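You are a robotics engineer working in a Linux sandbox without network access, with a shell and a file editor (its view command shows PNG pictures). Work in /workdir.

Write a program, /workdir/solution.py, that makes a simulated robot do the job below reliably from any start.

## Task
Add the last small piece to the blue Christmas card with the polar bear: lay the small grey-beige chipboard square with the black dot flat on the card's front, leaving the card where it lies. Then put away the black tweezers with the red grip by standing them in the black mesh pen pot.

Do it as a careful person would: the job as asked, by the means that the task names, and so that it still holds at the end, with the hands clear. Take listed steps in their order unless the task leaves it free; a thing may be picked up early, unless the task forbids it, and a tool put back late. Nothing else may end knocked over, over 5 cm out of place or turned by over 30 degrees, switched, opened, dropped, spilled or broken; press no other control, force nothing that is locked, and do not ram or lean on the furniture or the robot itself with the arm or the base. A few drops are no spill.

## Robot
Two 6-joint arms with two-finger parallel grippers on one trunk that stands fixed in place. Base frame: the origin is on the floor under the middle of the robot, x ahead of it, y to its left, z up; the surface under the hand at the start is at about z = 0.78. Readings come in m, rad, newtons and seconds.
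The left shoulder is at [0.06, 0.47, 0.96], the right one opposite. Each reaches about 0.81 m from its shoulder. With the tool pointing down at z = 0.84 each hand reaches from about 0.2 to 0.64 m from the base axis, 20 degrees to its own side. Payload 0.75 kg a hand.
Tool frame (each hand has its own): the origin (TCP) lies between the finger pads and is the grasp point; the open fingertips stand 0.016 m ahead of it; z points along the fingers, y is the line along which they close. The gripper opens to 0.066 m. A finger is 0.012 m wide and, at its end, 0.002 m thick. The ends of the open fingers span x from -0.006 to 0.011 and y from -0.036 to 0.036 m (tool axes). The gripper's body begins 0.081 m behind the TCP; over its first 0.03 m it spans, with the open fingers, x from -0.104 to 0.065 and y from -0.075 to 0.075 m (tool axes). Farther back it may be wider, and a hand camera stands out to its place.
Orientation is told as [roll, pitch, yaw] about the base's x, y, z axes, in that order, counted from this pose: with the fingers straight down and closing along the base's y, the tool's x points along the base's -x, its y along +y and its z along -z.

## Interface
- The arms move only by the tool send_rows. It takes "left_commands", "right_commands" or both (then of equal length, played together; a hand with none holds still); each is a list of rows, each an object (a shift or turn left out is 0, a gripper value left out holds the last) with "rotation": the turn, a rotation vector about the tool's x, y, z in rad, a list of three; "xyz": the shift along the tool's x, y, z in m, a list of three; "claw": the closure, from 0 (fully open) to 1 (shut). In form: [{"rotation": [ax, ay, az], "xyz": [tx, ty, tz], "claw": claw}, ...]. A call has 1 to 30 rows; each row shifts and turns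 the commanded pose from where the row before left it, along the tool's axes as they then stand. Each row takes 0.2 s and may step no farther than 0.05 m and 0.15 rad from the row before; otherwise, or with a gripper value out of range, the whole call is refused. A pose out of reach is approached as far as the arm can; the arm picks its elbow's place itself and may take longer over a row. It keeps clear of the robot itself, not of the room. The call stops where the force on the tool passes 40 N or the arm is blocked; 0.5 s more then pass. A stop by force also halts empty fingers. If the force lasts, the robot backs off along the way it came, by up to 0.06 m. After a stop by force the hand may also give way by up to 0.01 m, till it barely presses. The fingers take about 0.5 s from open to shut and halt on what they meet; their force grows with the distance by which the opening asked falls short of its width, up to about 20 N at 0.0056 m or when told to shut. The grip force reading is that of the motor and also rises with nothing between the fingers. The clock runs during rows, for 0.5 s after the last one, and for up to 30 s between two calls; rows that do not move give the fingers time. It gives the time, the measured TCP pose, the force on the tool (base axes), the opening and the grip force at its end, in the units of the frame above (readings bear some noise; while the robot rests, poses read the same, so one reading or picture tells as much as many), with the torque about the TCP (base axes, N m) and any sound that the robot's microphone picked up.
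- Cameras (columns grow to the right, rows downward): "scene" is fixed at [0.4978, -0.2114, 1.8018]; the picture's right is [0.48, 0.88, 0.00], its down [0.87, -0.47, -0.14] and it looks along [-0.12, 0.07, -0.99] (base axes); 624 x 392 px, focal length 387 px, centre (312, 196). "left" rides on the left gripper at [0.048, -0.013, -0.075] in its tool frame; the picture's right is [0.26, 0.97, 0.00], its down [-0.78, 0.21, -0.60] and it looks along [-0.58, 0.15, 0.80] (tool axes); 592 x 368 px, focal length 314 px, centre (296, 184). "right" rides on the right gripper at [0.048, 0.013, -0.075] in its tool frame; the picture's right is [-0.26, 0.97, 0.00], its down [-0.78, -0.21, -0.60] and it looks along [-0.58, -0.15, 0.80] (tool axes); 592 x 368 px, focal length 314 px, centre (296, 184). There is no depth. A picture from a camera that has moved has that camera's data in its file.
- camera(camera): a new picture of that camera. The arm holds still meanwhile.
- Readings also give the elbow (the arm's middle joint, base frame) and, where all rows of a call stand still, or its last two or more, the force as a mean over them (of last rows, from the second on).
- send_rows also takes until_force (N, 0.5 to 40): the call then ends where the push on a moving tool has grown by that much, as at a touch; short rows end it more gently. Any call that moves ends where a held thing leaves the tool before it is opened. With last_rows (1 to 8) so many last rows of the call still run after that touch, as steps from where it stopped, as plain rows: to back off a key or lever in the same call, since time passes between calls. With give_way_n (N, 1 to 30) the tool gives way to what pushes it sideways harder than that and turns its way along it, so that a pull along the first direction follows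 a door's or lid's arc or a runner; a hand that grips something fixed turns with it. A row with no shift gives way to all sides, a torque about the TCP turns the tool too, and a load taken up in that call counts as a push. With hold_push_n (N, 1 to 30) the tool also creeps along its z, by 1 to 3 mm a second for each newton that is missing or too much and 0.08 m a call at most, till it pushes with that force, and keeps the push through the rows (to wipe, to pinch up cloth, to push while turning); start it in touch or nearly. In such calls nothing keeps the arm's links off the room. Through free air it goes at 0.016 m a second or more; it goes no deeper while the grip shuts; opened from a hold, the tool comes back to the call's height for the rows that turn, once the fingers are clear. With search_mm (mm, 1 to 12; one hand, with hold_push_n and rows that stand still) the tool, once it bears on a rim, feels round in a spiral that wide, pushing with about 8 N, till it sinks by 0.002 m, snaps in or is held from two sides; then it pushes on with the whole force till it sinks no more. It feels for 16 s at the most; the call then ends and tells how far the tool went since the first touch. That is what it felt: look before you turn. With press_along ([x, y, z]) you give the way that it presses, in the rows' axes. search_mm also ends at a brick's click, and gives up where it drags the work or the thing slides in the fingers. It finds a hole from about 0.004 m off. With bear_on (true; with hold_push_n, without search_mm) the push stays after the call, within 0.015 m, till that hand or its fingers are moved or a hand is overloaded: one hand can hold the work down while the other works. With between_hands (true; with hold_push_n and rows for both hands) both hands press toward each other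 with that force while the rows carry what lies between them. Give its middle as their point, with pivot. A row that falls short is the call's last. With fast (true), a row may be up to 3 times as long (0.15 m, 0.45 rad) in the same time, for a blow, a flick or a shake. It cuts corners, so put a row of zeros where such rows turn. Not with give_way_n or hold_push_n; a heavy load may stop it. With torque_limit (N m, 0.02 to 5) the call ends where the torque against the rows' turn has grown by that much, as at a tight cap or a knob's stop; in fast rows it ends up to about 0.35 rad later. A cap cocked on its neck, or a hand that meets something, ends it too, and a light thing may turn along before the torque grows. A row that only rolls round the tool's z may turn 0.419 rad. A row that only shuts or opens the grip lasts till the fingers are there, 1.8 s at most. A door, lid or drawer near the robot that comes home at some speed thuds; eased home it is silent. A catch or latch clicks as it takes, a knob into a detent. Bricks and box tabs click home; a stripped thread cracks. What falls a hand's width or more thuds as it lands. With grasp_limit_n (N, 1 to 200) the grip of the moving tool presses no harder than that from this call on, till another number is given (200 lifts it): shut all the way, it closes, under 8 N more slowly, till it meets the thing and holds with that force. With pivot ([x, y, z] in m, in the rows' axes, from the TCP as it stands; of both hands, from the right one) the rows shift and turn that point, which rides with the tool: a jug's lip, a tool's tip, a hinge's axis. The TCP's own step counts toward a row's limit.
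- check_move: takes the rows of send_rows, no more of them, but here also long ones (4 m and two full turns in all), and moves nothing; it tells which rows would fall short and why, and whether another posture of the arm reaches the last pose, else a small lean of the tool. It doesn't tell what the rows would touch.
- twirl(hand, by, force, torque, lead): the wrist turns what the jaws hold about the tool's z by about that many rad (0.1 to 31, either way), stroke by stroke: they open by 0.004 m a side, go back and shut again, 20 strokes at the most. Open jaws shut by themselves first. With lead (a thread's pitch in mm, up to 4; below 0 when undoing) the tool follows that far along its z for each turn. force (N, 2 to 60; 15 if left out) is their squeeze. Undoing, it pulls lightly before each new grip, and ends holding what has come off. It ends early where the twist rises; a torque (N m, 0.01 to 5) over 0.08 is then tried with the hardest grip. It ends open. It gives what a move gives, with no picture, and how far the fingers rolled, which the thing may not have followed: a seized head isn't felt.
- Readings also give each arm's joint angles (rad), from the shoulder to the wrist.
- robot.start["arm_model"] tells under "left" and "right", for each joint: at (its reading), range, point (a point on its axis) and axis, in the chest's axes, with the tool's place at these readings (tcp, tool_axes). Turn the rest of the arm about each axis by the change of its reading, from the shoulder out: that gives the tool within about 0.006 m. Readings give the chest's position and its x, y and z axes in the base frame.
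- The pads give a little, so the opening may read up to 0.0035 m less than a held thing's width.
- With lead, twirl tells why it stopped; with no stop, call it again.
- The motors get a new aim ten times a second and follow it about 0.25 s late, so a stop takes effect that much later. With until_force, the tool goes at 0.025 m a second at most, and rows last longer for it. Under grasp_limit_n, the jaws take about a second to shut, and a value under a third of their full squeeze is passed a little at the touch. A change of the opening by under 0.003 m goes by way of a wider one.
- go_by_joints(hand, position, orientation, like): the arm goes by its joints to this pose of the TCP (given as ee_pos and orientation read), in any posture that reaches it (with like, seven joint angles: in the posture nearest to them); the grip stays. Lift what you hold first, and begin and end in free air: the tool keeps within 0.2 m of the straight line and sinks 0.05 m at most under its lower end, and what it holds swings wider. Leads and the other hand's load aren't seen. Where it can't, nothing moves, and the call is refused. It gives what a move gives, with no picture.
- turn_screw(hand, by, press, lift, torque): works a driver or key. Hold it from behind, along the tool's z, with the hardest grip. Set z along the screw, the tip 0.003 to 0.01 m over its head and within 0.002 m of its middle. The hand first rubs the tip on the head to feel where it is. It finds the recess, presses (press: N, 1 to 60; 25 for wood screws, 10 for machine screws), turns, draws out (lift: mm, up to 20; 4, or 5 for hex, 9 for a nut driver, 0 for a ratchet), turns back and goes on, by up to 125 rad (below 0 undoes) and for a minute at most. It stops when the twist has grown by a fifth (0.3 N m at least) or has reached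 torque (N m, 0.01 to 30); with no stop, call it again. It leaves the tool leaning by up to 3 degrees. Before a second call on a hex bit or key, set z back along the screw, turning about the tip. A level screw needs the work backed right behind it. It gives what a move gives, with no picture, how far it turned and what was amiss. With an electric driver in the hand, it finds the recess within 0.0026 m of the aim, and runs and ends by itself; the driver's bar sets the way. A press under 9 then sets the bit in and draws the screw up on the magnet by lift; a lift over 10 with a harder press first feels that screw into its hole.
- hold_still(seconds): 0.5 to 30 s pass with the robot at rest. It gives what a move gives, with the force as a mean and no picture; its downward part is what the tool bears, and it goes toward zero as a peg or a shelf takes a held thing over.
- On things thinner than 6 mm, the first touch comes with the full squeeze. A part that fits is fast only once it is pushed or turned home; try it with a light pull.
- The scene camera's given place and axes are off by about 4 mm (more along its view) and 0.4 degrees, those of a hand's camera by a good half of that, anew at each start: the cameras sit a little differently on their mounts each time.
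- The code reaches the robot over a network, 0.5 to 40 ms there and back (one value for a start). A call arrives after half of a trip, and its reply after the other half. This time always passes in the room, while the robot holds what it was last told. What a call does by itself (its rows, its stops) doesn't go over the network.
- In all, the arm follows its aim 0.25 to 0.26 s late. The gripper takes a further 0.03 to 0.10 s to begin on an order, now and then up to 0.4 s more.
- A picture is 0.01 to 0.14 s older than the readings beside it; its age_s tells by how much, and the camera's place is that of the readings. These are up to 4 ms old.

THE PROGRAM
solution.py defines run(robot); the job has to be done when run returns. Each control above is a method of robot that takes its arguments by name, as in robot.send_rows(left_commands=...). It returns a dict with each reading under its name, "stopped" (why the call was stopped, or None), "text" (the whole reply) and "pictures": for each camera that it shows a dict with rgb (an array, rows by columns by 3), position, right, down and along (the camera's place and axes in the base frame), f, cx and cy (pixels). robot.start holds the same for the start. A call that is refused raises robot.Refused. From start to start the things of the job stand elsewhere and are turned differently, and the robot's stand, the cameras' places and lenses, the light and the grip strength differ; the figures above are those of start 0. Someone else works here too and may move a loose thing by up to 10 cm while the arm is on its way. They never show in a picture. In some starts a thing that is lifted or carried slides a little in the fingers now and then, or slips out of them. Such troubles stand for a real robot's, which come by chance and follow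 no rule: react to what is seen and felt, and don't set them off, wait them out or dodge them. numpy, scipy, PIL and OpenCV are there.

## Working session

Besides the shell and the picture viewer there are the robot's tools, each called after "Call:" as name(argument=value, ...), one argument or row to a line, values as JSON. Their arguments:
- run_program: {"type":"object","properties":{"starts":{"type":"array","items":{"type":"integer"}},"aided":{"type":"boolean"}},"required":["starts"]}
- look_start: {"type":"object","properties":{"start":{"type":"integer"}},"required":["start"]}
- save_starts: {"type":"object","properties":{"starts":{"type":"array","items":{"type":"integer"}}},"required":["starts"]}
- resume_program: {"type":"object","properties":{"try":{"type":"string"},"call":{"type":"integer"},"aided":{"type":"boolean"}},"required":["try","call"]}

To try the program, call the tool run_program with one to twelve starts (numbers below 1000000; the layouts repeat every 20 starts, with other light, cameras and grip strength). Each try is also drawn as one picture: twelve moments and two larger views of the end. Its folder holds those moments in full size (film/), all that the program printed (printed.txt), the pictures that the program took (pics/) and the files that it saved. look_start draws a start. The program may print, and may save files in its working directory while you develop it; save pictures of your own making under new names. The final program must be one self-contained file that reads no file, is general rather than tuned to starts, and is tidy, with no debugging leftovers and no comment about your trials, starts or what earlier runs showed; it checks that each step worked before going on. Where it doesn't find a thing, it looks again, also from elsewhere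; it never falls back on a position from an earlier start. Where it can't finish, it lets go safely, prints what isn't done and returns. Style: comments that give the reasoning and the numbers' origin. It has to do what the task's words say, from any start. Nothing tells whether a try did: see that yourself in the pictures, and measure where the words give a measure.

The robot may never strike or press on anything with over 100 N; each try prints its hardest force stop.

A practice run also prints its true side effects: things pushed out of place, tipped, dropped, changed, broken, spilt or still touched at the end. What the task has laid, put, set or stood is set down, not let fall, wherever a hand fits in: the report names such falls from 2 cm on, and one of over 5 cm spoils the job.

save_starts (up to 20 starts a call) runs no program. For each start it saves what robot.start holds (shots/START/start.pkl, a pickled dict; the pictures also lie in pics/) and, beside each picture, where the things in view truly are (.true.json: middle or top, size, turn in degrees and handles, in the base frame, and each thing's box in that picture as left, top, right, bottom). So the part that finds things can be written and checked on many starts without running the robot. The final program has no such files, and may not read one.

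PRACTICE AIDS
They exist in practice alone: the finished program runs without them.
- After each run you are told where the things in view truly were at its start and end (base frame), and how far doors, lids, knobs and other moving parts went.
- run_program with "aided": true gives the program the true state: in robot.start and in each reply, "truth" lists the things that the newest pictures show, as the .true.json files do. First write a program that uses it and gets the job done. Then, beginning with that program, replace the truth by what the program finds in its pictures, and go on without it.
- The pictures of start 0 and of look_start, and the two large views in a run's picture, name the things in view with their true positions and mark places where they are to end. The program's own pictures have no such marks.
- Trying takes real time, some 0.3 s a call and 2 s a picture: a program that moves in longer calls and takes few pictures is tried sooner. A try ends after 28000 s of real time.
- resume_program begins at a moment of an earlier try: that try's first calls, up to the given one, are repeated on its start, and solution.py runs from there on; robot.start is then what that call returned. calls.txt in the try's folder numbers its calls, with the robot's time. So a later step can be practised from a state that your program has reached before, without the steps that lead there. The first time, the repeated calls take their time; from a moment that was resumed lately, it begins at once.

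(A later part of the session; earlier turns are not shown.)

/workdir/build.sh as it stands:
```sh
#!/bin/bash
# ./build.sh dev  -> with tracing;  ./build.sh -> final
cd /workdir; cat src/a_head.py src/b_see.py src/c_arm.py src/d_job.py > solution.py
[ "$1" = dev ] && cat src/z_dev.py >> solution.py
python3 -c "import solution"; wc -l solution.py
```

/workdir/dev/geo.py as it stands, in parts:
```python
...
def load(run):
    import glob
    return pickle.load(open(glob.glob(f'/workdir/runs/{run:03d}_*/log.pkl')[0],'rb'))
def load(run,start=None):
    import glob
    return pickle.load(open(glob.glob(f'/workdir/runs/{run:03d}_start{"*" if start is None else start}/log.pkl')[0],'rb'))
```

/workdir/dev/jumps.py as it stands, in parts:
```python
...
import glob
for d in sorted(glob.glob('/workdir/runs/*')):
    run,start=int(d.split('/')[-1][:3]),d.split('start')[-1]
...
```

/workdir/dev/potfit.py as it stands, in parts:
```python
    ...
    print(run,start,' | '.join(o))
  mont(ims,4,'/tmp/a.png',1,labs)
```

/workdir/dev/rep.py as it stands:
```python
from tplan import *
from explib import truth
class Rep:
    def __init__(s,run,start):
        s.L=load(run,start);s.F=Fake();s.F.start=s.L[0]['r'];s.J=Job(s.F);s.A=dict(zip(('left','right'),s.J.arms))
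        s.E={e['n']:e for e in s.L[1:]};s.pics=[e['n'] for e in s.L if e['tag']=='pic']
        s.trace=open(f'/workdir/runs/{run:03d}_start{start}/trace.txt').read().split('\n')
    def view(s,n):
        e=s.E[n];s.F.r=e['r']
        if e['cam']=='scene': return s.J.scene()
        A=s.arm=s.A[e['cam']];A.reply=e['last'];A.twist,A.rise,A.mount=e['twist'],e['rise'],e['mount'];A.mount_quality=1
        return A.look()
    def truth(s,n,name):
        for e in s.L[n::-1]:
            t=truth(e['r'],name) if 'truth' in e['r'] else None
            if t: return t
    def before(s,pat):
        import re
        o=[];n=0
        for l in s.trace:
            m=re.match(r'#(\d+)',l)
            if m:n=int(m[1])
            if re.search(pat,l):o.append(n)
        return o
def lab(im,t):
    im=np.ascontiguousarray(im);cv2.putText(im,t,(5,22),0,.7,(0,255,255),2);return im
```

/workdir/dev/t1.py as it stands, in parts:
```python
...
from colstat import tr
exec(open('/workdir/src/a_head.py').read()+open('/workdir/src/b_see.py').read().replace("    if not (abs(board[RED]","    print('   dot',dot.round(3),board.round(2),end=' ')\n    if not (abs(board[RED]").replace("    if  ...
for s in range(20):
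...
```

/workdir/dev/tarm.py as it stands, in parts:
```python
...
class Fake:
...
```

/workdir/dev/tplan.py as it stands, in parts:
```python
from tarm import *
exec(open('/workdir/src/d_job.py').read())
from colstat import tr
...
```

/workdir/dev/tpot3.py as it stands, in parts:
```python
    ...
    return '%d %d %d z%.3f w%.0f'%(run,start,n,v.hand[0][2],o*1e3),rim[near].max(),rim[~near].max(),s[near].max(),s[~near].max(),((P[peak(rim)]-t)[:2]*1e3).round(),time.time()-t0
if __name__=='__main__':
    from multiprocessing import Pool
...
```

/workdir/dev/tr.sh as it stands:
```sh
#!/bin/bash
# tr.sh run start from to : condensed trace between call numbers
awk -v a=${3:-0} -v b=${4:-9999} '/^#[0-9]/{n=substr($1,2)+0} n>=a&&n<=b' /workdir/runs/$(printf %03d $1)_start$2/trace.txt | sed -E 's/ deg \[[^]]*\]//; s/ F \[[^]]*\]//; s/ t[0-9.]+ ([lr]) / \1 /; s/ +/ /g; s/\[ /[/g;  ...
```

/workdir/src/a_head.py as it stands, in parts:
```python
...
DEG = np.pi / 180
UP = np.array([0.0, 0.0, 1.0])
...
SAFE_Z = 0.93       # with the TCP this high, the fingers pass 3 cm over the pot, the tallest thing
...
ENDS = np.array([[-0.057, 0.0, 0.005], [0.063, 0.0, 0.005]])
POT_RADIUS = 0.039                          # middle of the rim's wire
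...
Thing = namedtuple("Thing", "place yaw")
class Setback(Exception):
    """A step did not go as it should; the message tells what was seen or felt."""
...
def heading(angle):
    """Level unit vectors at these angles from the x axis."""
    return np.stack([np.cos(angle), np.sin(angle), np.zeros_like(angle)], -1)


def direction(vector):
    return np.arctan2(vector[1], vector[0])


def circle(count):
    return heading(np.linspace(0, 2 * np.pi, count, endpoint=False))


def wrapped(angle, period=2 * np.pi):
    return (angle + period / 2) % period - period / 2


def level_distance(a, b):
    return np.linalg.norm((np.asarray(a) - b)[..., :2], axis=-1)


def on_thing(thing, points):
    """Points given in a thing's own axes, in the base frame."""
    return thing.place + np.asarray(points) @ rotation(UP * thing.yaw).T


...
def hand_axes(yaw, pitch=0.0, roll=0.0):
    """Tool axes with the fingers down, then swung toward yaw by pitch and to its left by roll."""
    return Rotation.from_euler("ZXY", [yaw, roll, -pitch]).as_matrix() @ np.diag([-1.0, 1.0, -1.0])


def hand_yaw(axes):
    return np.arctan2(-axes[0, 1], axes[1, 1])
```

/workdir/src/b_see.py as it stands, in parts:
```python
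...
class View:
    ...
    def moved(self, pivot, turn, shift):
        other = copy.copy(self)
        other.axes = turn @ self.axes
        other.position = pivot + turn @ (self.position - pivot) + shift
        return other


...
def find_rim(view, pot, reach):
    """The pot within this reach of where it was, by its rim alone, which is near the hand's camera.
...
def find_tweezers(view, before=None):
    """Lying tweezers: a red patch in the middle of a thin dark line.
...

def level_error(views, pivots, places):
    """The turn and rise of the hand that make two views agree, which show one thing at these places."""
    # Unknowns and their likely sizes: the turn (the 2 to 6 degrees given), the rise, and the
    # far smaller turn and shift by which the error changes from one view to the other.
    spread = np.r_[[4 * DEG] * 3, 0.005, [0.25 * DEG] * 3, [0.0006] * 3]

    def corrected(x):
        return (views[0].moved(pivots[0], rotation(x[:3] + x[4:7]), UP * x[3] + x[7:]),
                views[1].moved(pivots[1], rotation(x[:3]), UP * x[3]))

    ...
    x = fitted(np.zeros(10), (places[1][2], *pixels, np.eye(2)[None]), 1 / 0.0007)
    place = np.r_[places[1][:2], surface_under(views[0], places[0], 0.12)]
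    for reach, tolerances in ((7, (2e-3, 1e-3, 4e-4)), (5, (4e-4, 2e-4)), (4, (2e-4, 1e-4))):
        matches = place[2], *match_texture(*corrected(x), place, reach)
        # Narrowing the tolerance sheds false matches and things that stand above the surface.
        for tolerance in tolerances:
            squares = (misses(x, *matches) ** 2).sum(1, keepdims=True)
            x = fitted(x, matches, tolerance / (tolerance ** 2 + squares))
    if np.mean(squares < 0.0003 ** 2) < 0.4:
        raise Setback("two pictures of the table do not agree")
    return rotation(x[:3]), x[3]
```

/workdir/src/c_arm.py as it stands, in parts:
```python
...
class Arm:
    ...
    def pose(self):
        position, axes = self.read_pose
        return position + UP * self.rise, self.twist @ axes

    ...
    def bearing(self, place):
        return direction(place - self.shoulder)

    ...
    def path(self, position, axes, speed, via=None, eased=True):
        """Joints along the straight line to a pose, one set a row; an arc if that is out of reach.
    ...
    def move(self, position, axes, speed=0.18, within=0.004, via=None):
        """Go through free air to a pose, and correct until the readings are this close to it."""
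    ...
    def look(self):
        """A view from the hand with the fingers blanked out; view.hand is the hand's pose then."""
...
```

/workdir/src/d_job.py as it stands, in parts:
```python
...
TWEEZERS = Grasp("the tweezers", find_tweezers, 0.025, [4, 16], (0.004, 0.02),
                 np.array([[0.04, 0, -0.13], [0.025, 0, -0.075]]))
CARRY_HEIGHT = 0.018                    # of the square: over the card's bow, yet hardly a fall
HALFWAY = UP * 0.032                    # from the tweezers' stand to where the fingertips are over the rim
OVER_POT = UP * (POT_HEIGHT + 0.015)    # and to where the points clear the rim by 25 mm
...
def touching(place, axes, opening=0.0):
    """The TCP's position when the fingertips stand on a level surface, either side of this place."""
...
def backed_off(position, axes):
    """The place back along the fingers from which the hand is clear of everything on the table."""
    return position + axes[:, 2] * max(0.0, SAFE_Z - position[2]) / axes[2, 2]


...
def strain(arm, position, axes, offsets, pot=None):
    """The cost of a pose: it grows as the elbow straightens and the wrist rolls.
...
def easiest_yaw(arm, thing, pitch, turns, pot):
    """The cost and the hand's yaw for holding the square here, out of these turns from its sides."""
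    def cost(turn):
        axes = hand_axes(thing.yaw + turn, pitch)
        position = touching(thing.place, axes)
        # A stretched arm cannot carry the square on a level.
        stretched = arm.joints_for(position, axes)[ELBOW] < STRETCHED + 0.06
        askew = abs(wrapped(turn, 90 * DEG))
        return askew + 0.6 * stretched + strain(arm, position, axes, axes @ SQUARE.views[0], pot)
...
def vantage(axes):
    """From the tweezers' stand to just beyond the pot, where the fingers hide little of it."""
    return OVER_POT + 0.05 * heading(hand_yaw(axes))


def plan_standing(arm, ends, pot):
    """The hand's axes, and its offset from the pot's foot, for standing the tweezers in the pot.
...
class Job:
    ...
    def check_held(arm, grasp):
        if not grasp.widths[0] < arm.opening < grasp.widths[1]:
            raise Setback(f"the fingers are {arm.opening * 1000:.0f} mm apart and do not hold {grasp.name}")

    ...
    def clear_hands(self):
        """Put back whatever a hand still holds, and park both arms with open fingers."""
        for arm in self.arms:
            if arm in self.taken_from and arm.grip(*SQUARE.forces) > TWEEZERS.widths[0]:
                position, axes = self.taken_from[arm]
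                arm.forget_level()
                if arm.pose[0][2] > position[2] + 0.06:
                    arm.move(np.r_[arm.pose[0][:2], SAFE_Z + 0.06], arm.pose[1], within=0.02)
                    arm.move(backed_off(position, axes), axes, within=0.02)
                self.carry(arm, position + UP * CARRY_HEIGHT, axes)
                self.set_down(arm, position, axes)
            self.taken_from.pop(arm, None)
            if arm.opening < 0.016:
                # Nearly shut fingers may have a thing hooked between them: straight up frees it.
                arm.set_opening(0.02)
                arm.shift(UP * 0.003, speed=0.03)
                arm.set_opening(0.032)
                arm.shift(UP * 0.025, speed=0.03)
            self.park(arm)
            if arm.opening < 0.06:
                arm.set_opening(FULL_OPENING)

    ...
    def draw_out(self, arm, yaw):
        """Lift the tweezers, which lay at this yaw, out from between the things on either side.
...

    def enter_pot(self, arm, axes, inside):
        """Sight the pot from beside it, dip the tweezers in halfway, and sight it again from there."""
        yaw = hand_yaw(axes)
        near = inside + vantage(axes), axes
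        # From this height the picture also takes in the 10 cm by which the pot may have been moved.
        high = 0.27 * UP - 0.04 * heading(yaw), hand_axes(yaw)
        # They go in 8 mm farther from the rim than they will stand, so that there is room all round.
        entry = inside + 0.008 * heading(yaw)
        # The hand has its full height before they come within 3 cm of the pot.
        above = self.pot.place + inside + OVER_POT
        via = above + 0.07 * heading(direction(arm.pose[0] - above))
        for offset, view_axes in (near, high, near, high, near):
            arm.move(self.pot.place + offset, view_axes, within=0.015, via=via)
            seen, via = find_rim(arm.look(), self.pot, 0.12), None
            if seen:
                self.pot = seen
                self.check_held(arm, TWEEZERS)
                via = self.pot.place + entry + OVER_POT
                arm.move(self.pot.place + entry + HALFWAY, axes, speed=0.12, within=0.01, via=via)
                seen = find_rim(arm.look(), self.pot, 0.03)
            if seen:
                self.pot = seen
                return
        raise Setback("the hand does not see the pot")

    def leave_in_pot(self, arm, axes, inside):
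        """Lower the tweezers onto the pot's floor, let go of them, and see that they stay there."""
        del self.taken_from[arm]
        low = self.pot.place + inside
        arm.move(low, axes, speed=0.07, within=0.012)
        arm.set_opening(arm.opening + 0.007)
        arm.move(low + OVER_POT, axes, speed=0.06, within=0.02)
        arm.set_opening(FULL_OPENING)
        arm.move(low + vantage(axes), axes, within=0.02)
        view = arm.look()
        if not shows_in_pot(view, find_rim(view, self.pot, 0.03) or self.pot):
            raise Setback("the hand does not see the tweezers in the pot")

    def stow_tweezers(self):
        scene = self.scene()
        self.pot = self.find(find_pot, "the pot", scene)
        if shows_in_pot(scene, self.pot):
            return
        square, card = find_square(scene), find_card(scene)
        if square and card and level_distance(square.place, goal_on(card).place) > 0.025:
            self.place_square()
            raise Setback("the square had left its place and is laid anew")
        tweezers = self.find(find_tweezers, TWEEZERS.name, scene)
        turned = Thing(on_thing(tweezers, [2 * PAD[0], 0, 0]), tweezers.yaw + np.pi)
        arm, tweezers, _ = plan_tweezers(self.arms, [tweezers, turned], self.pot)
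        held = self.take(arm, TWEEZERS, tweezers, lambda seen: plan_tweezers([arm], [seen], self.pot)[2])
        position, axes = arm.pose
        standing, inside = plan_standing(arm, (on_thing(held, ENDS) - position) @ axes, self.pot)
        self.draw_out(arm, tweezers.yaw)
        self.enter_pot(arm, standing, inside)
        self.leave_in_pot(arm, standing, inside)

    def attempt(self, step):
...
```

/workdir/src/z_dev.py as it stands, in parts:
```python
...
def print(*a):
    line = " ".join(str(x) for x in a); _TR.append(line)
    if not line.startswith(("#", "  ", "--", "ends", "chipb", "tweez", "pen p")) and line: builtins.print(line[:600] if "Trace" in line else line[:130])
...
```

```bash
cd /workdir && dev/tr.sh 15 70 | grep -A32 -m1 "cannot reach" | cut -c1-130; echo; dev/tr.sh 15 65 | tail -22 | cut -c1-130; dev/tr.sh 15 60 | grep -B7 "not agree" | cut -c1-130
```

```text
Setback: the right hand cannot reach [.495 -.324 .981]
#59(1) r open w14.5/10.7 tweezers[.647, -.272, .845] y-106.0 t41
#59(1) r grip w14.5/10.7 
#59(0) r mv [.645 -.267 0.99 ] err [0. 0. -124.8] w14.5/10.7 ! 
#60(1) r open w14.5/10.1 
#60(1) r grip w14.5/10.1 
#60(0) r mv [.645 -.267 0.99 ] err [0. 0. -125.] w14.5/10.1 ! 
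#61(1) r open w14.5/10.7 tweezers[.647, -.273, .845] y-106.0 t41
#61(1) r grip w14.5/10.7 
#61(0) r mv [.645 -.267 0.99 ] err [0. 0. -125.2] w14.5/10.7 ! 
#62(1) r open w14.5/10.2 
#62(1) r grip w14.5/10.2 
#62(0) r mv [.645 -.267 0.99 ] err [0. 0. -125.3] w14.5/10.2 ! 
#63(1) r open w14.5/10.5 
#63(1) r grip w14.5/10.5 
#63(0) r mv [.644 -.267 0.99 ] err [0. 0. -125.3] w14.5/10.5 ! 
#64(1) r open w14.5/9.8 
#64(1) r grip w14.5/9.8 
#64(0) r mv [.644 -.267 0.99 ] err [0. 0. -125.4] w14.5/9.8 ! 
#65(1) r open w14.5/10.2 
#65(1) r grip w14.5/10.2 
#65(0) r mv [.644 -.267 0.99 ] err [0. 0. -125.5] w14.5/10.2 ! 
#66(1) r open w14.5/10.0 
#66(1) r grip w14.5/10.0 
#66(0) r mv [.644 -.267 0.99 ] err [0. 0. -125.6] w14.5/10.0 ! 
 find_pot None
 find_pot None
#69(1) l mv [.398 .346 1.01 ] err [-0.2 2.5 -0.9] w66.0/0.1 tweezers[.647, -.273, .844] y-106.0 t41
#70(1) l look w66.0/0.1 
 find_pot None
#71(1) l mv [.266 .175 1.01 ] err [-0.3 -0.9 -0.2] w66.0/0.0 
#72(1) l look w66.0/0.0 
 find_pot None

#312(1) r open w14.6/10.6 tweezers[.621, -.303, .857] y-128.0 t41
#312(1) r grip w14.6/10.6 
#312(0) r mv [.624 -.300 0.99 ] err [0. 0. -120.3] w14.6/10.6 ! 
#313(1) r open w14.6/10.8 tweezers[.621, -.302, .857] y-128.0 t41
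#313(1) r grip w14.6/10.8 
#313(0) r mv [.624 -.300 0.99 ] err [0. 0. -120.1] w14.6/10.8 ! 
#314(1) r open w14.6/10.0 
#314(1) r grip w14.6/10.0 
#314(0) r mv [.624 -.300 0.99 ] err [0. 0. -119.8] w14.6/10.0 ! 
#315(1) r open w14.6/10.4 tweezers[.621, -.302, .858] y-128.0 t41
#315(1) r grip w14.6/10.4 
#315(0) r mv [.624 -.300 0.99 ] err [0. 0. -119.6] w14.6/10.4 ! 
#316(1) r open w14.6/10.4 
#316(1) r grip w14.6/10.4 
#316(0) r mv [.623 -.300 0.99 ] err [0. 0. -119.3] w14.6/10.4 ! 
#317(1) r open w14.6/10.8 
#317(1) r grip w14.6/10.8 
#317(0) r mv [.624 -.300 0.99 ] err [0. 0. -119.1] w14.6/10.8 ! 
#318(1) r open w14.6/10.5 
#318(1) r grip w14.6/10.5 
#318(0) r mv [.624 -.300 0.99 ] err [0. 0. -118.8] w14.6/10.5 ! 
# end 
#34(1) r mv [.625 -.305 .876] err [-1. 0.2 -0.2] w66.1/0.1 
#35(1) r look w66.1/0.1 
 find_tweezers [704.9 -191.7 786. ] y72.0
#36(1) r mv [.670 -.256 .845] err [0.7 -1.2 -0.9] w66.1/0.0 
#37(1) r look w66.1/0.0 
 find_tweezers [700.2 -186.4 786. ] y74.0
#37(0) r level twist [0. 0. 0.] rise 0.0 w66.1/0.0 ! 
Setback: two pictures of the table do not agree
--
#42(1) r mv [.625 -.305 .876] err [-0.3 -0.1 -1.3] w66.1/0.0 
#43(1) r look w66.1/0.0 
 find_tweezers [704.7 -191.5 786. ] y72.0
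#44(1) r mv [0.67 -.256 .845] err [0.1 0.4 -0. ] w66.1/0.1 
#45(1) r look w66.1/0.1 
 find_tweezers [700.6 -186.4 786. ] y74.0
#45(0) r level twist [0. 0. 0.] rise 0.0 w66.1/0.1 ! 
Setback: two pictures of the table do not agree
```

```bash
cd /workdir/dev && cat > tlev2.py <<'E'
from rep import *
import glob,re,tplan
src=open('/workdir/src/b_see.py').read()
src=src[src.index('def level_error'):].replace('''    if np.mean(squares < 0.0003 ** 2) < 0.4:''','''    INFO[:]=[x,np.sqrt(squares[:,0]),matches,corrected(x)]
    if 0:''')
INFO=[];exec(src)
def cases(runs):
  for d in sorted(glob.glob('/workdir/runs/*')):
    run,start=int(d.split('/')[-1][:3]),d.split('start')[-1]
    if run not in runs: continue
    R=Rep(run,int(start))
    for n in R.before('r level'):
        m=R.pics[R.pics.index(n)-1];a,b=R.view(m),R.view(n)
        if b.hand[0][0]<.55: continue
        ta=find_tweezers(a);tb=find_tweezers(b,ta)
        if ta and tb: yield run,start,n,a,b,ta,tb
if __name__=='__main__':
  seen={}
  for run,start,n,a,b,ta,tb in cases(eval(sys.argv[1])):
    seen[run,start]=seen.get((run,start),0)+1
    if seen[run,start]>2 and start not in('60','68'): continue
    level_error((a,b),(a.hand[0],b.hand[0]),(ta.place,tb.place));x,e,m,_=INFO
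    print(run,start,n,'N',len(e),'share %.2f'%np.mean(e<.0003),'good',np.sum(e<.0003),(x[:3]/DEG).round(1),round(x[3]*1e3,1),(x[4:7]/DEG).round(2),(x[7:]*1e3).round(1))
E
python3 tlev2.py "(14,15)"
```

```text
14 46 82 N 334 share 0.69 good 231 [-2.1  1.2  0.9] -3.5 [0.22 0.18 0.45] [0.3 0.5 1. ]
14 46 131 N 600 share 0.85 good 512 [-0.7 -1.7 -0.5] 4.8 [ 0.12 -0.12 -0.06] [ 0.6 -0.2 -0.4]
14 49 38 N 212 share 0.67 good 143 [-2.8 -1.   2.5] -2.2 [-0.01  0.22  0.23] [-0.1 -0.1 -0.6]
14 51 72 N 159 share 0.48 good 77 [-2.6  0.   3.3] -4.4 [ 0.08 -0.01  0.28] [0.1 0.2 0.3]
14 51 128 N 182 share 0.55 good 101 [-3.3 -1.   3.2] -2.6 [0.23 0.14 0.31] [0.  0.1 0.1]
14 52 66 N 247 share 0.57 good 141 [-0.9 -0.7  3.7] 2.2 [ 0.08 -0.08  0.05] [ 0.1  0.3 -0. ]
14 52 86 N 287 share 0.68 good 194 [-1.1 -0.9  3.5] 2.1 [ 0.07 -0.02 -0.04] [0.2 0.4 0.3]
14 53 39 N 254 share 0.78 good 197 [-0.1 -2.1  2.4] 4.9 [-0.01 -0.14 -0.06] [ 0.1  0.4 -0.1]
14 54 38 N 264 share 0.89 good 235 [ 0.2 -1.2  1.2] 3.6 [-0.03 -0.07 -0.01] [ 0.   0.4 -0. ]
14 58 87 N 213 share 0.52 good 110 [ 1.4  1.4 -0.8] 7.4 [ 0.08 -0.14  0.04] [ 0.2  0.4 -0.1]
14 59 67 N 379 share 0.82 good 310 [ 0.5 -2.  -0.7] 6.9 [-0.14 -0.06 -0.04] [0.2 0.8 0.2]
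14 59 119 N 404 share 0.75 good 304 [ 0.4 -1.8 -1. ] 7.5 [-0.06 -0.12  0.04] [ 0.2  0.5 -0.1]
15 51 38 N 176 share 0.61 good 107 [-0.9  1.6  2.1] -6.6 [0.21 0.21 0.32] [0.1 0.1 0.3]
15 60 37 N 138 share 0.38 good 53 [-1.2  0.3  4.3] -2.6 [ 0.38 -0.04  0.11] [-0.1  0.  -0.1]
15 60 45 N 148 share 0.40 good 59 [-0.   0.4  3.4] -5.8 [0.17 0.01 0.12] [-0.1  0.   0. ]
15 60 53 N 144 share 0.52 good 75 [-0.9  0.1  4.4] -3.8 [0.28 0.02 0.07] [-0.1  0.  -0.1]
15 61 37 N 195 share 0.54 good 106 [2.8 3.4 0.8] 4.1 [ 0.23 -0.09  0.09] [0.4 0.5 0.2]
15 62 38 N 404 share 0.78 good 315 [ 1.8  1.7 -2.4] 4.5 [-0.03 -0.06  0.01] [0.1 0.5 0. ]
15 63 41 N 181 share 0.59 good 107 [-0.6 -0.3  2. ] -0.9 [0.17 0.12 0.05] [0.  0.2 0.2]
15 64 40 N 393 share 0.75 good 293 [ 2.1  0.1 -3. ] 6.7 [ 0.02 -0.11  0.13] [ 0.1  0.7 -0.1]
15 64 98 N 387 share 0.73 good 283 [ 2.5 -0.1 -2.9] 7.1 [ 0.08 -0.15  0.08] [ 0.1  0.5 -0.3]
15 65 37 N 290 share 0.69 good 199 [-1.9 -0.3 -1.3] 1.0 [-0.3   0.3   0.05] [ 0.   0.1 -0.3]
15 65 80 N 320 share 0.77 good 245 [-1.6 -0.6 -1.7] 0.8 [-0.22  0.26  0.08] [-0.  -0.1 -0.7]
15 67 68 N 279 share 0.71 good 198 [-0.1 -0.2  0.4] 1.5 [ 0.04 -0.05 -0.  ] [0.2 0.4 0.3]
15 68 40 N 133 share 0.58 good 77 [ 0.1  0.4 -1.5] -0.1 [-0.16  0.07  0.03] [ 0.1  0.1 -0. ]
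15 68 85 N 184 share 0.42 good 77 [-0.9 -1.1 -0.2] -0.4 [-0.21  0.06 -0.12] [-0.  -0.  -0.3]
15 68 128 N 192 share 0.43 good 82 [-1.2 -0.7 -0.7] 0.5 [-0.21  0.07 -0.09] [-0.  -0.  -0.3]
15 68 163 N 200 share 0.54 good 107 [-1.1 -1.  -0.5] 0.7 [-0.17  0.12  0.03] [ 0.   0.  -0.2]
15 68 199 N 218 share 0.38 good 83 [-1.3 -1.2 -0.3] 1.2 [-0.16  0.09 -0.04] [ 0.   0.  -0.2]
15 68 207 N 222 share 0.43 good 96 [-1.2 -0.8 -0.8] 1.5 [-0.08  0.11  0.1 ] [ 0.2  0.1 -0. ]
15 68 242 N 241 share 0.52 good 125 [-1.5 -1.  -0.1] 2.2 [-0.15  0.15 -0.03] [ 0.2  0.1 -0. ]
15 68 295 N 229 share 0.43 good 99 [-1.3 -0.9 -0.8] 1.9 [-0.13  0.17  0.02] [ 0.1  0.1 -0.1]
15 70 38 N 230 share 0.50 good 116 [ 1.7  0.1 -4.1] 7.2 [ 0.15 -0.04  0.1 ] [ 0.1  0.3 -0.2]
15 70 98 N 324 share 0.76 good 245 [ 1.6 -0.5 -3.5] 8.1 [ 0.05 -0.08  0.1 ] [ 0.2  0.5 -0.2]
```

```bash
cd /workdir/dev && cat > tlev3.py <<'E'
from tlev2 import *
ims=[]
for run,start,n in ((15,60,37),(15,68,199)):
    R=Rep(run,start);m=R.pics[R.pics.index(n)-1];a,b=R.view(m),R.view(n);ta=find_tweezers(a);tb=find_tweezers(b,ta)
    level_error((a,b),(a.hand[0],b.hand[0]),(ta.place,tb.place));x,e,M,_=INFO
    row=[]
    for k,px in ((m,M[1]),(n,M[2])):
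        im=np.ascontiguousarray(R.E[k]['r']['pictures']['right']['rgb']).astype(np.uint8)
        for p,ee in zip(px,e): cv2.circle(im,tuple(int(q) for q in p),2,(0,255,0) if ee<3e-4 else (255,160,0) if ee<6e-4 else (255,0,0),-1)
        row.append(im)
    ims.append(np.hstack(row))
cv2.imwrite('/tmp/a.png',np.vstack(ims)[...,::-1])
E
python3 tlev3.py
```

```text
(no output)
```

View /tmp/a.png

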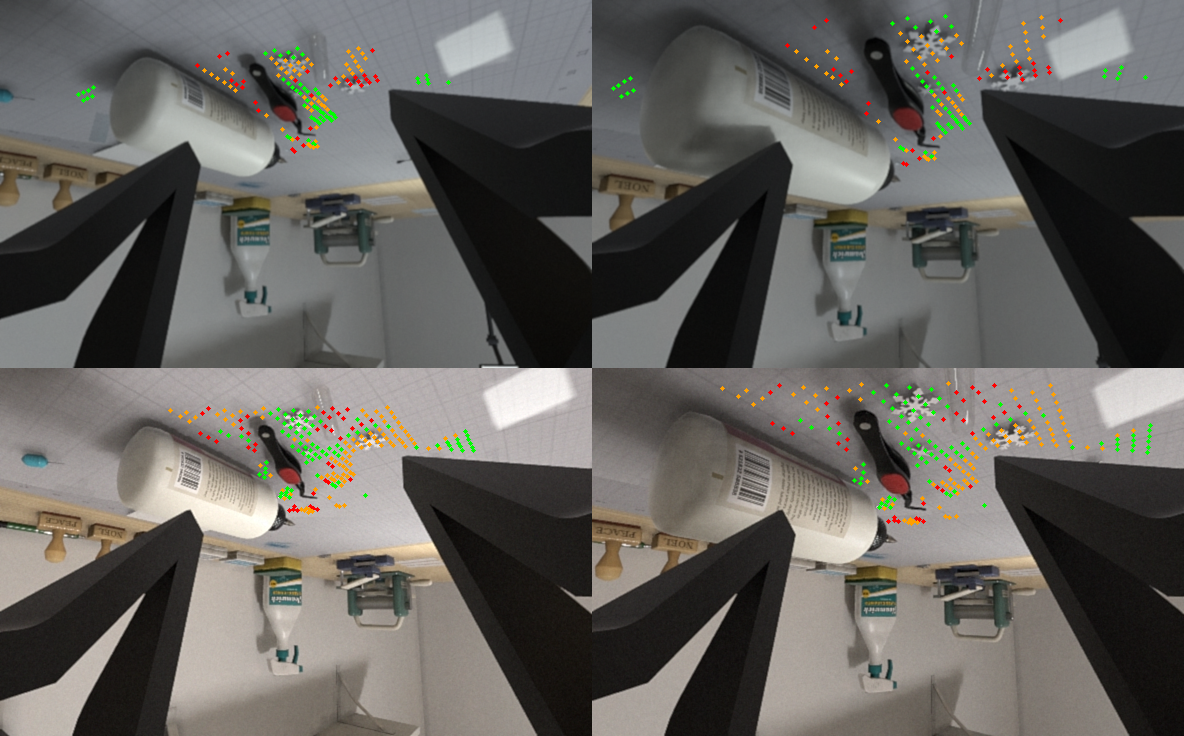

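```bash
cd /workdir && python3 - <<'E'
import sys,re
sys.path.insert(0,'/workdir/dev'); from sub import sub
sub('b_see.py',[('''    if np.mean(squares < 0.0003 ** 2) < 0.4:
''','''    # By chance, at most one match in seven would come within 0.3 mm in a search of 2 mm.
    if np.mean(squares < 0.0003 ** 2) < 0.25:
''')])
s=open('src/d_job.py').read()
a,b=s.index('    def enter_pot'),s.index('    def leave_in_pot')
s=s[:a]+'''    def enter_pot(self, arm, ends):
        """Sight the pot from beside it, dip the tweezers in halfway, and sight it again from there.

        Gives the plan for standing them in it where it is now.
        """
        for from_high in (False, True) * 3:
            axes, inside = plan_standing(arm, ends, self.pot)
            if from_high:
                # From here the picture takes in the 10 cm by which the pot may have been moved.
                yaw = arm.bearing(self.pot.place)
                arm.move(self.pot.place + 0.27 * UP - 0.04 * heading(yaw), hand_axes(yaw), within=0.015)
            else:
                # The hand has its full height before the tweezers come within 3 cm of the pot.
                above = self.pot.place + inside + OVER_POT
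                via = above + 0.07 * heading(direction(arm.pose[0] - above))
                arm.move(self.pot.place + inside + vantage(axes), axes, within=0.015, via=via)
            seen = find_rim(arm.look(), self.pot, 0.12)
            if seen is None:
                continue
            if level_distance(seen.place, self.pot.place) > 0.02:
                axes, inside = plan_standing(arm, ends, seen)
            self.pot = seen
            self.check_held(arm, TWEEZERS)
            # They go in 8 mm farther from the rim than they will stand, so that there is room all round.
            entry = self.pot.place + inside + 0.008 * heading(hand_yaw(axes))
            arm.move(entry + HALFWAY, axes, speed=0.12, within=0.01, via=entry + OVER_POT)
            seen = find_rim(arm.look(), self.pot, 0.03)
            if seen:
                self.pot = seen
                return axes, inside
            arm.move(entry + OVER_POT, axes, within=0.015)
        raise Setback("the hand does not see the pot")

'''+s[b:]
open('src/d_job.py','w').write(s)
sub('d_job.py',[('''        standing, inside = plan_standing(arm, (on_thing(held, ENDS) - position) @ axes, self.pot)
        self.draw_out(arm, tweezers.yaw)
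        self.enter_pot(arm, standing, inside)
        self.leave_in_pot(arm, standing, inside)
''','''        ends = (on_thing(held, ENDS) - position) @ axes
        self.draw_out(arm, tweezers.yaw)
        self.leave_in_pot(arm, *self.enter_pot(arm, ends))
'''),
('''    def cost(turn):
        # The hand rather stays on the side of the pot that it comes from.
        detour = abs(wrapped(hand_yaw(turn @ axes) - direction(arm.pose[0] - pot.place)))
        stops = [OVER_POT, vantage(turn @ axes)]
        return 0.3 * detour + strain(arm, pot.place + turn @ inside, turn @ axes, stops)
''','''    # The hand passes within 7 cm round the pot; 1 cm more allows for an error in the pot's place.
    farthest = OVER_POT + 0.01 * UP + 0.08 * heading(arm.bearing(pot.place))

    def cost(turn):
        # The hand rather stays on the side of the pot that it comes from.
        detour = abs(wrapped(hand_yaw(turn @ axes) - direction(arm.pose[0] - pot.place)))
        return 0.3 * detour + strain(arm, pot.place + turn @ inside, turn @ axes, farthest)
'''),
('''                if arm.pose[0][2] > position[2] + 0.06:
                    arm.move(np.r_[arm.pose[0][:2], SAFE_Z + 0.06], arm.pose[1], within=0.02)
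                    arm.move(backed_off(position, axes), axes, within=0.02)
''','''                if self.pot and level_distance(arm.pose[0], self.pot.place) < POT_RADIUS:
                    arm.move(np.r_[arm.pose[0][:2], SAFE_Z + 0.05], arm.pose[1], within=0.02)
                if arm.pose[0][2] > position[2] + 2 * CARRY_HEIGHT:
                    arm.move(backed_off(position, axes), axes, within=0.02)
''')])
E
./build.sh dev; cd dev; python3 tplan.py | sed 's/.*|//' | cut -c30-; cat > tpotreach.py <<'E'
from tplan import *
F=Fake();F.start=pickle.load(open(f'/workdir/shots/0/start.pkl','rb'));J=Job(F);a=J.arms[1]
ax=hand_axes(68*DEG,42*DEG,-8*DEG);tw=Thing(np.array([.687,-.196,.786]),68*DEG);pos=touching(tw.place,ax,.026);ends=(on_thing(tw,ENDS)-pos)@ax
a.reply=dict(a.reply,right_ee_pos=[.65,-.32,.865])
for x in np.arange(.24,.57,.04):
    o=[]
    for y in np.arange(-.5,-.13,.04):
        try: o.append('%4d'%round(hand_yaw(plan_standing(a,ends,Thing(np.array([x,y,.78]),0))[0])/DEG))
        except Setback: o.append('   -')
    print('%.2f'%x,*o)
E
python3 tpotreach.py
```

```text
1339 solution.py
.1 (-15, -26, 0) [0.4 0.5 1.6 0.3 1.4 0.6] [ 1. -0. 18.] 6 0.1
.1 (15, -26, 0) [0.5 0.4 1.8 0.1 1.4 0.2] [ 1.  0. 18.] 6 0.1
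.1 (30, -26, 0) [ 0.3  0.3  1.9 -0.1  1.4 -0.1] [ 1.  0. 18.] 6 0.0
.1 (15, -26, 0) [0.5 0.3 1.9 0.1 1.4 0.2] [ 1.  0. 18.] 6 0.0
.1 (60, -26, 0) [ 0.5  0.5  1.6 -0.2  1.4 -0.5] [ 0.  1. 18.] 6 0.0
.1 (-45, -26, 0) [0.4 0.5 1.5 0.4 1.3 1. ] [ 1. -1. 18.] 6 0.0
.1 (45, -26, 0) [ 0.3  0.5  1.6 -0.2  1.5 -0.4] [ 1.  1. 18.] 6 0.1
0.0 (15, -26, 0) [0.6 0.4 1.8 0.1 1.4 0.3] [ 1.  0. 18.] 6 0.1
.1 (75, -26, 0) [ 0.5  0.6  1.5 -0.3  1.4 -0.7] [ 0.  1. 18.] 6 0.0
.1 (15, -26, 0) [0.6 0.4 1.7 0.2 1.4 0.3] [ 1.  0. 18.] 6 0.0
0.1 (60, -26, 0) [ 0.4  0.5  1.6 -0.3  1.4 -0.5] [ 0.  1. 18.] 6 0.1
.0 (-15, -26, 0) [0.5 0.5 1.6 0.3 1.4 0.6] [ 1. -0. 18.] 6 0.0
.0 (30, -26, 0) [ 0.3  0.4  1.7 -0.1  1.5 -0.2] [ 1.  0. 18.] 6 0.0
.1 (0, -26, 0) [0.4 0.5 1.6 0.2 1.5 0.3] [ 1.  0. 18.] 6 0.1
.1 (30, -26, 0) [ 0.3  0.3  1.9 -0.1  1.4 -0.2] [ 1.  0. 18.] 6 0.1
.1 (15, -26, 0) [0.5 0.3 1.9 0.1 1.4 0.2] [ 1.  0. 18.] 6 0.1
0.1 (45, -26, 0) [ 0.4  0.5  1.6 -0.2  1.5 -0.3] [ 1.  1. 18.] 6 0.1
.1 (15, -26, 0) [0.5 0.4 1.7 0.1 1.4 0.2] [ 1.  0. 18.] 6 0.1
.1 (30, -26, 0) [ 0.3  0.3  1.9 -0.1  1.4 -0.2] [ 1.  0. 18.] 6 0.1
.1 (-30, -26, 0) [0.4 0.5 1.5 0.4 1.4 0.8] [ 1. -1. 18.] 6 0.1
0.24   15   15   15   15    0    0    0  -15  -15  -15
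0.28   30   15   15   15    0    0    0  -15  -15  -15
0.32   30   15   15   15    0    0    0  -15  -15  -30
0.36   30   30   15   15    0    0  -15  -15  -15  -30
0.40   30   30   15   15    0    0  -15  -15  -30  -60
0.44   45   30   45   60  -30  -30  -30  -45  -60  -75
0.48   60   60   60   75  -60  -60  -60  -75  -90 -105
0.52   90   90   90  105  -90  -90  -90 -105 -120    -
0.56  120  120  120  135 -120 -120 -135    -    -    -
```

```bash
cd /workdir/dev; cat > tbias.py <<'E'
from rep import *
import glob,re
O=[]
for d in sorted(glob.glob('/workdir/runs/*')):
    run,start=int(d.split('/')[-1][:3]),int(d.split('start')[-1])
    if run not in eval(sys.argv[1]): continue
    R=Rep(run,start);T=R.trace
    idx=[i for i,l in enumerate(T) if ' r touch_down' in l and float(re.search(r'to \[ *([-.\d]+)',l)[1])>.6]
    g=[i for i in idx if 'set_opening' in T[i+3] and 'find_tw' in T[i+2]]
    if not g: continue
    i=g[0];n=int(re.match(r'#(\d+)',T[i])[1]);num=lambda p,l:np.array(re.search(p+r'\[([^\]]*)\]',l)[1].split(),float)
    err=num('err ',T[i]);seen0=num('',T[i-1]);seen1=num('',T[i+2]) if 'None' not in T[i+2] else seen0*np.nan
    t0=R.truth(0,'tweezers');t1=R.truth(n+1,'tweezers');t2=R.truth(n+4,'tweezers')
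    b=[truth(e['r'],'glue bottle') for e in R.L if 'truth' in e['r']];b0=[x for x in b if x][0]['centre'][0]
    bb=[(R.truth(k,'glue bottle') or {'centre':[b0]})['centre'][0]-b0 for k in (n+1,n+4,n+6)]
    y0=float(T[i-1].split('y')[-1])
    row=[len([k for k in idx if k<=i]),*err,(seen1-seen0)[0],1e3*(t1['centre'][0]-t0['centre'][0]),1e3*(t2['centre'][0]-t1['centre'][0]),y0,t2['yaw']-t0['yaw'],*np.multiply(bb,1e3)]
    O.append(row);print(run,start,np.round(row,1))
print('downs errxyz dseen push gripshift yawseen dyaw bottle(touch,grip,after)');print(np.nanmean(O,0).round(1),np.nanstd(O,0).round(1))
E
python3 tbias.py "(13,14,15)"
```

```text
13 26 [ 2.   0.7  0.2  0.   2.   1.   2.  74.  -4.   4.   4.   4. ]
13 29 [ 3.   0.4  1.2 -0.3  4.2  3.   0.  76.  -4.   3.   3.   3. ]
13 31 [ 1.   1.5 -0.5  0.2  2.7  1.   2.  74.  -1.   1.   1.   1. ]
13 32 [ 2.   0.4  1.4  0.2  2.1  2.   1.  76.  -2.   5.   5.   5. ]
13 33 [ 3.   1.3 -0.4 -0.1  3.2  4.   2.  76.  -5.   4.   4.   4. ]
13 34 [ 2.   0.6 -0.8  0.2  2.8  1.   1.  74.  -2.   5.   5.   5. ]
13 35 [ 1.   2.2  0.4  0.1  1.2  0.   5.  86.  -5.   5.   5.   5. ]
13 37 [ 1.   0.5  1.  -0.8  3.2  1.   0.  74.   1.   0.   0.   0. ]
14 46 [ 3.   1.   0.6  0.4  0.7 -1.   2.  78.  -1.   0.   0.   0. ]
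14 49 [ 1.   0.8  0.2  1.6  0.8  0.   3.  76.  -9.   6.   6.   6. ]
14 51 [ 3.   2.6 -0.3  0.4  1.2  2.   4.  76.  -4.   5.   4.   4. ]
14 52 [ 4.   2.   1.1  0.3  0.2  3.   3.  72.  -9.   7.   7.   7. ]
14 53 [ 3.   1.1  1.4 -0.8  4.6  3.   0.  76.  -3.   4.   4.   4. ]
14 54 [ 2.  -0.   0.5  0.   1.5  0.   1.  76.  -2.   5.   5.   5. ]
14 58 [ 2.   1.2  0.2  0.8 -0.6  0.   3.  78.  -5.   4.   4.   4. ]
14 59 [ 3.   1.3 -0.2  0.1 -0.6  2.   6.  88.  -4.   6.   6.   6. ]
15 51 [ 1.  -0.5  0.2 -0.5  2.1  0.   0.  76.  -1.   1.   1.   1. ]
15 60 [ 1.  -0.4  0.4  1.3 -0.6  0.   1.  76.  -3.   3.   3.   3. ]
15 61 [ 1.   1.8  0.9  1.8 -0.7  0.   3.  78.  -3.   5.   4.   4. ]
15 62 [ 1.   2.  -1.2  1.7 -0.9  0.   5.  76.  -6.   5.   5.   5. ]
15 63 [ 1.  -0.1  2.6  0.2  1.5  0.   0.  74.  -3.   2.   2.   2. ]
15 64 [ 1.   1.3  0.1 -0.1  1.6  0.   4.  78.  -4.   5.   5.   5. ]
15 65 [ 2.   0.3  0.4  0.   1.7  0.   1.  76.  -6.   3.   3.   3. ]
15 67 [  1.    0.8  -0.4   1.7  -0.7   0.    5.   76.  -12.    5.    5.    5. ]
15 68 [ 2.   1.   1.2  0.5  3.7  3.   0.  74.  -2.   6.   6.   6. ]
15 70 [ 1.   0.8  1.  -0.5  3.   0.   2.  76.  -8.   2.   2.   2. ]
downs errxyz dseen push gripshift yawseen dyaw bottle(touch,grip,after)
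[ 1.8  0.9  0.4  0.3  1.5  1.   2.2 76.5 -4.1  3.9  3.8  3.8] [0.9 0.8 0.8 0.7 1.6 1.3 1.8 3.4 2.9 1.9 1.8 1.8]
```

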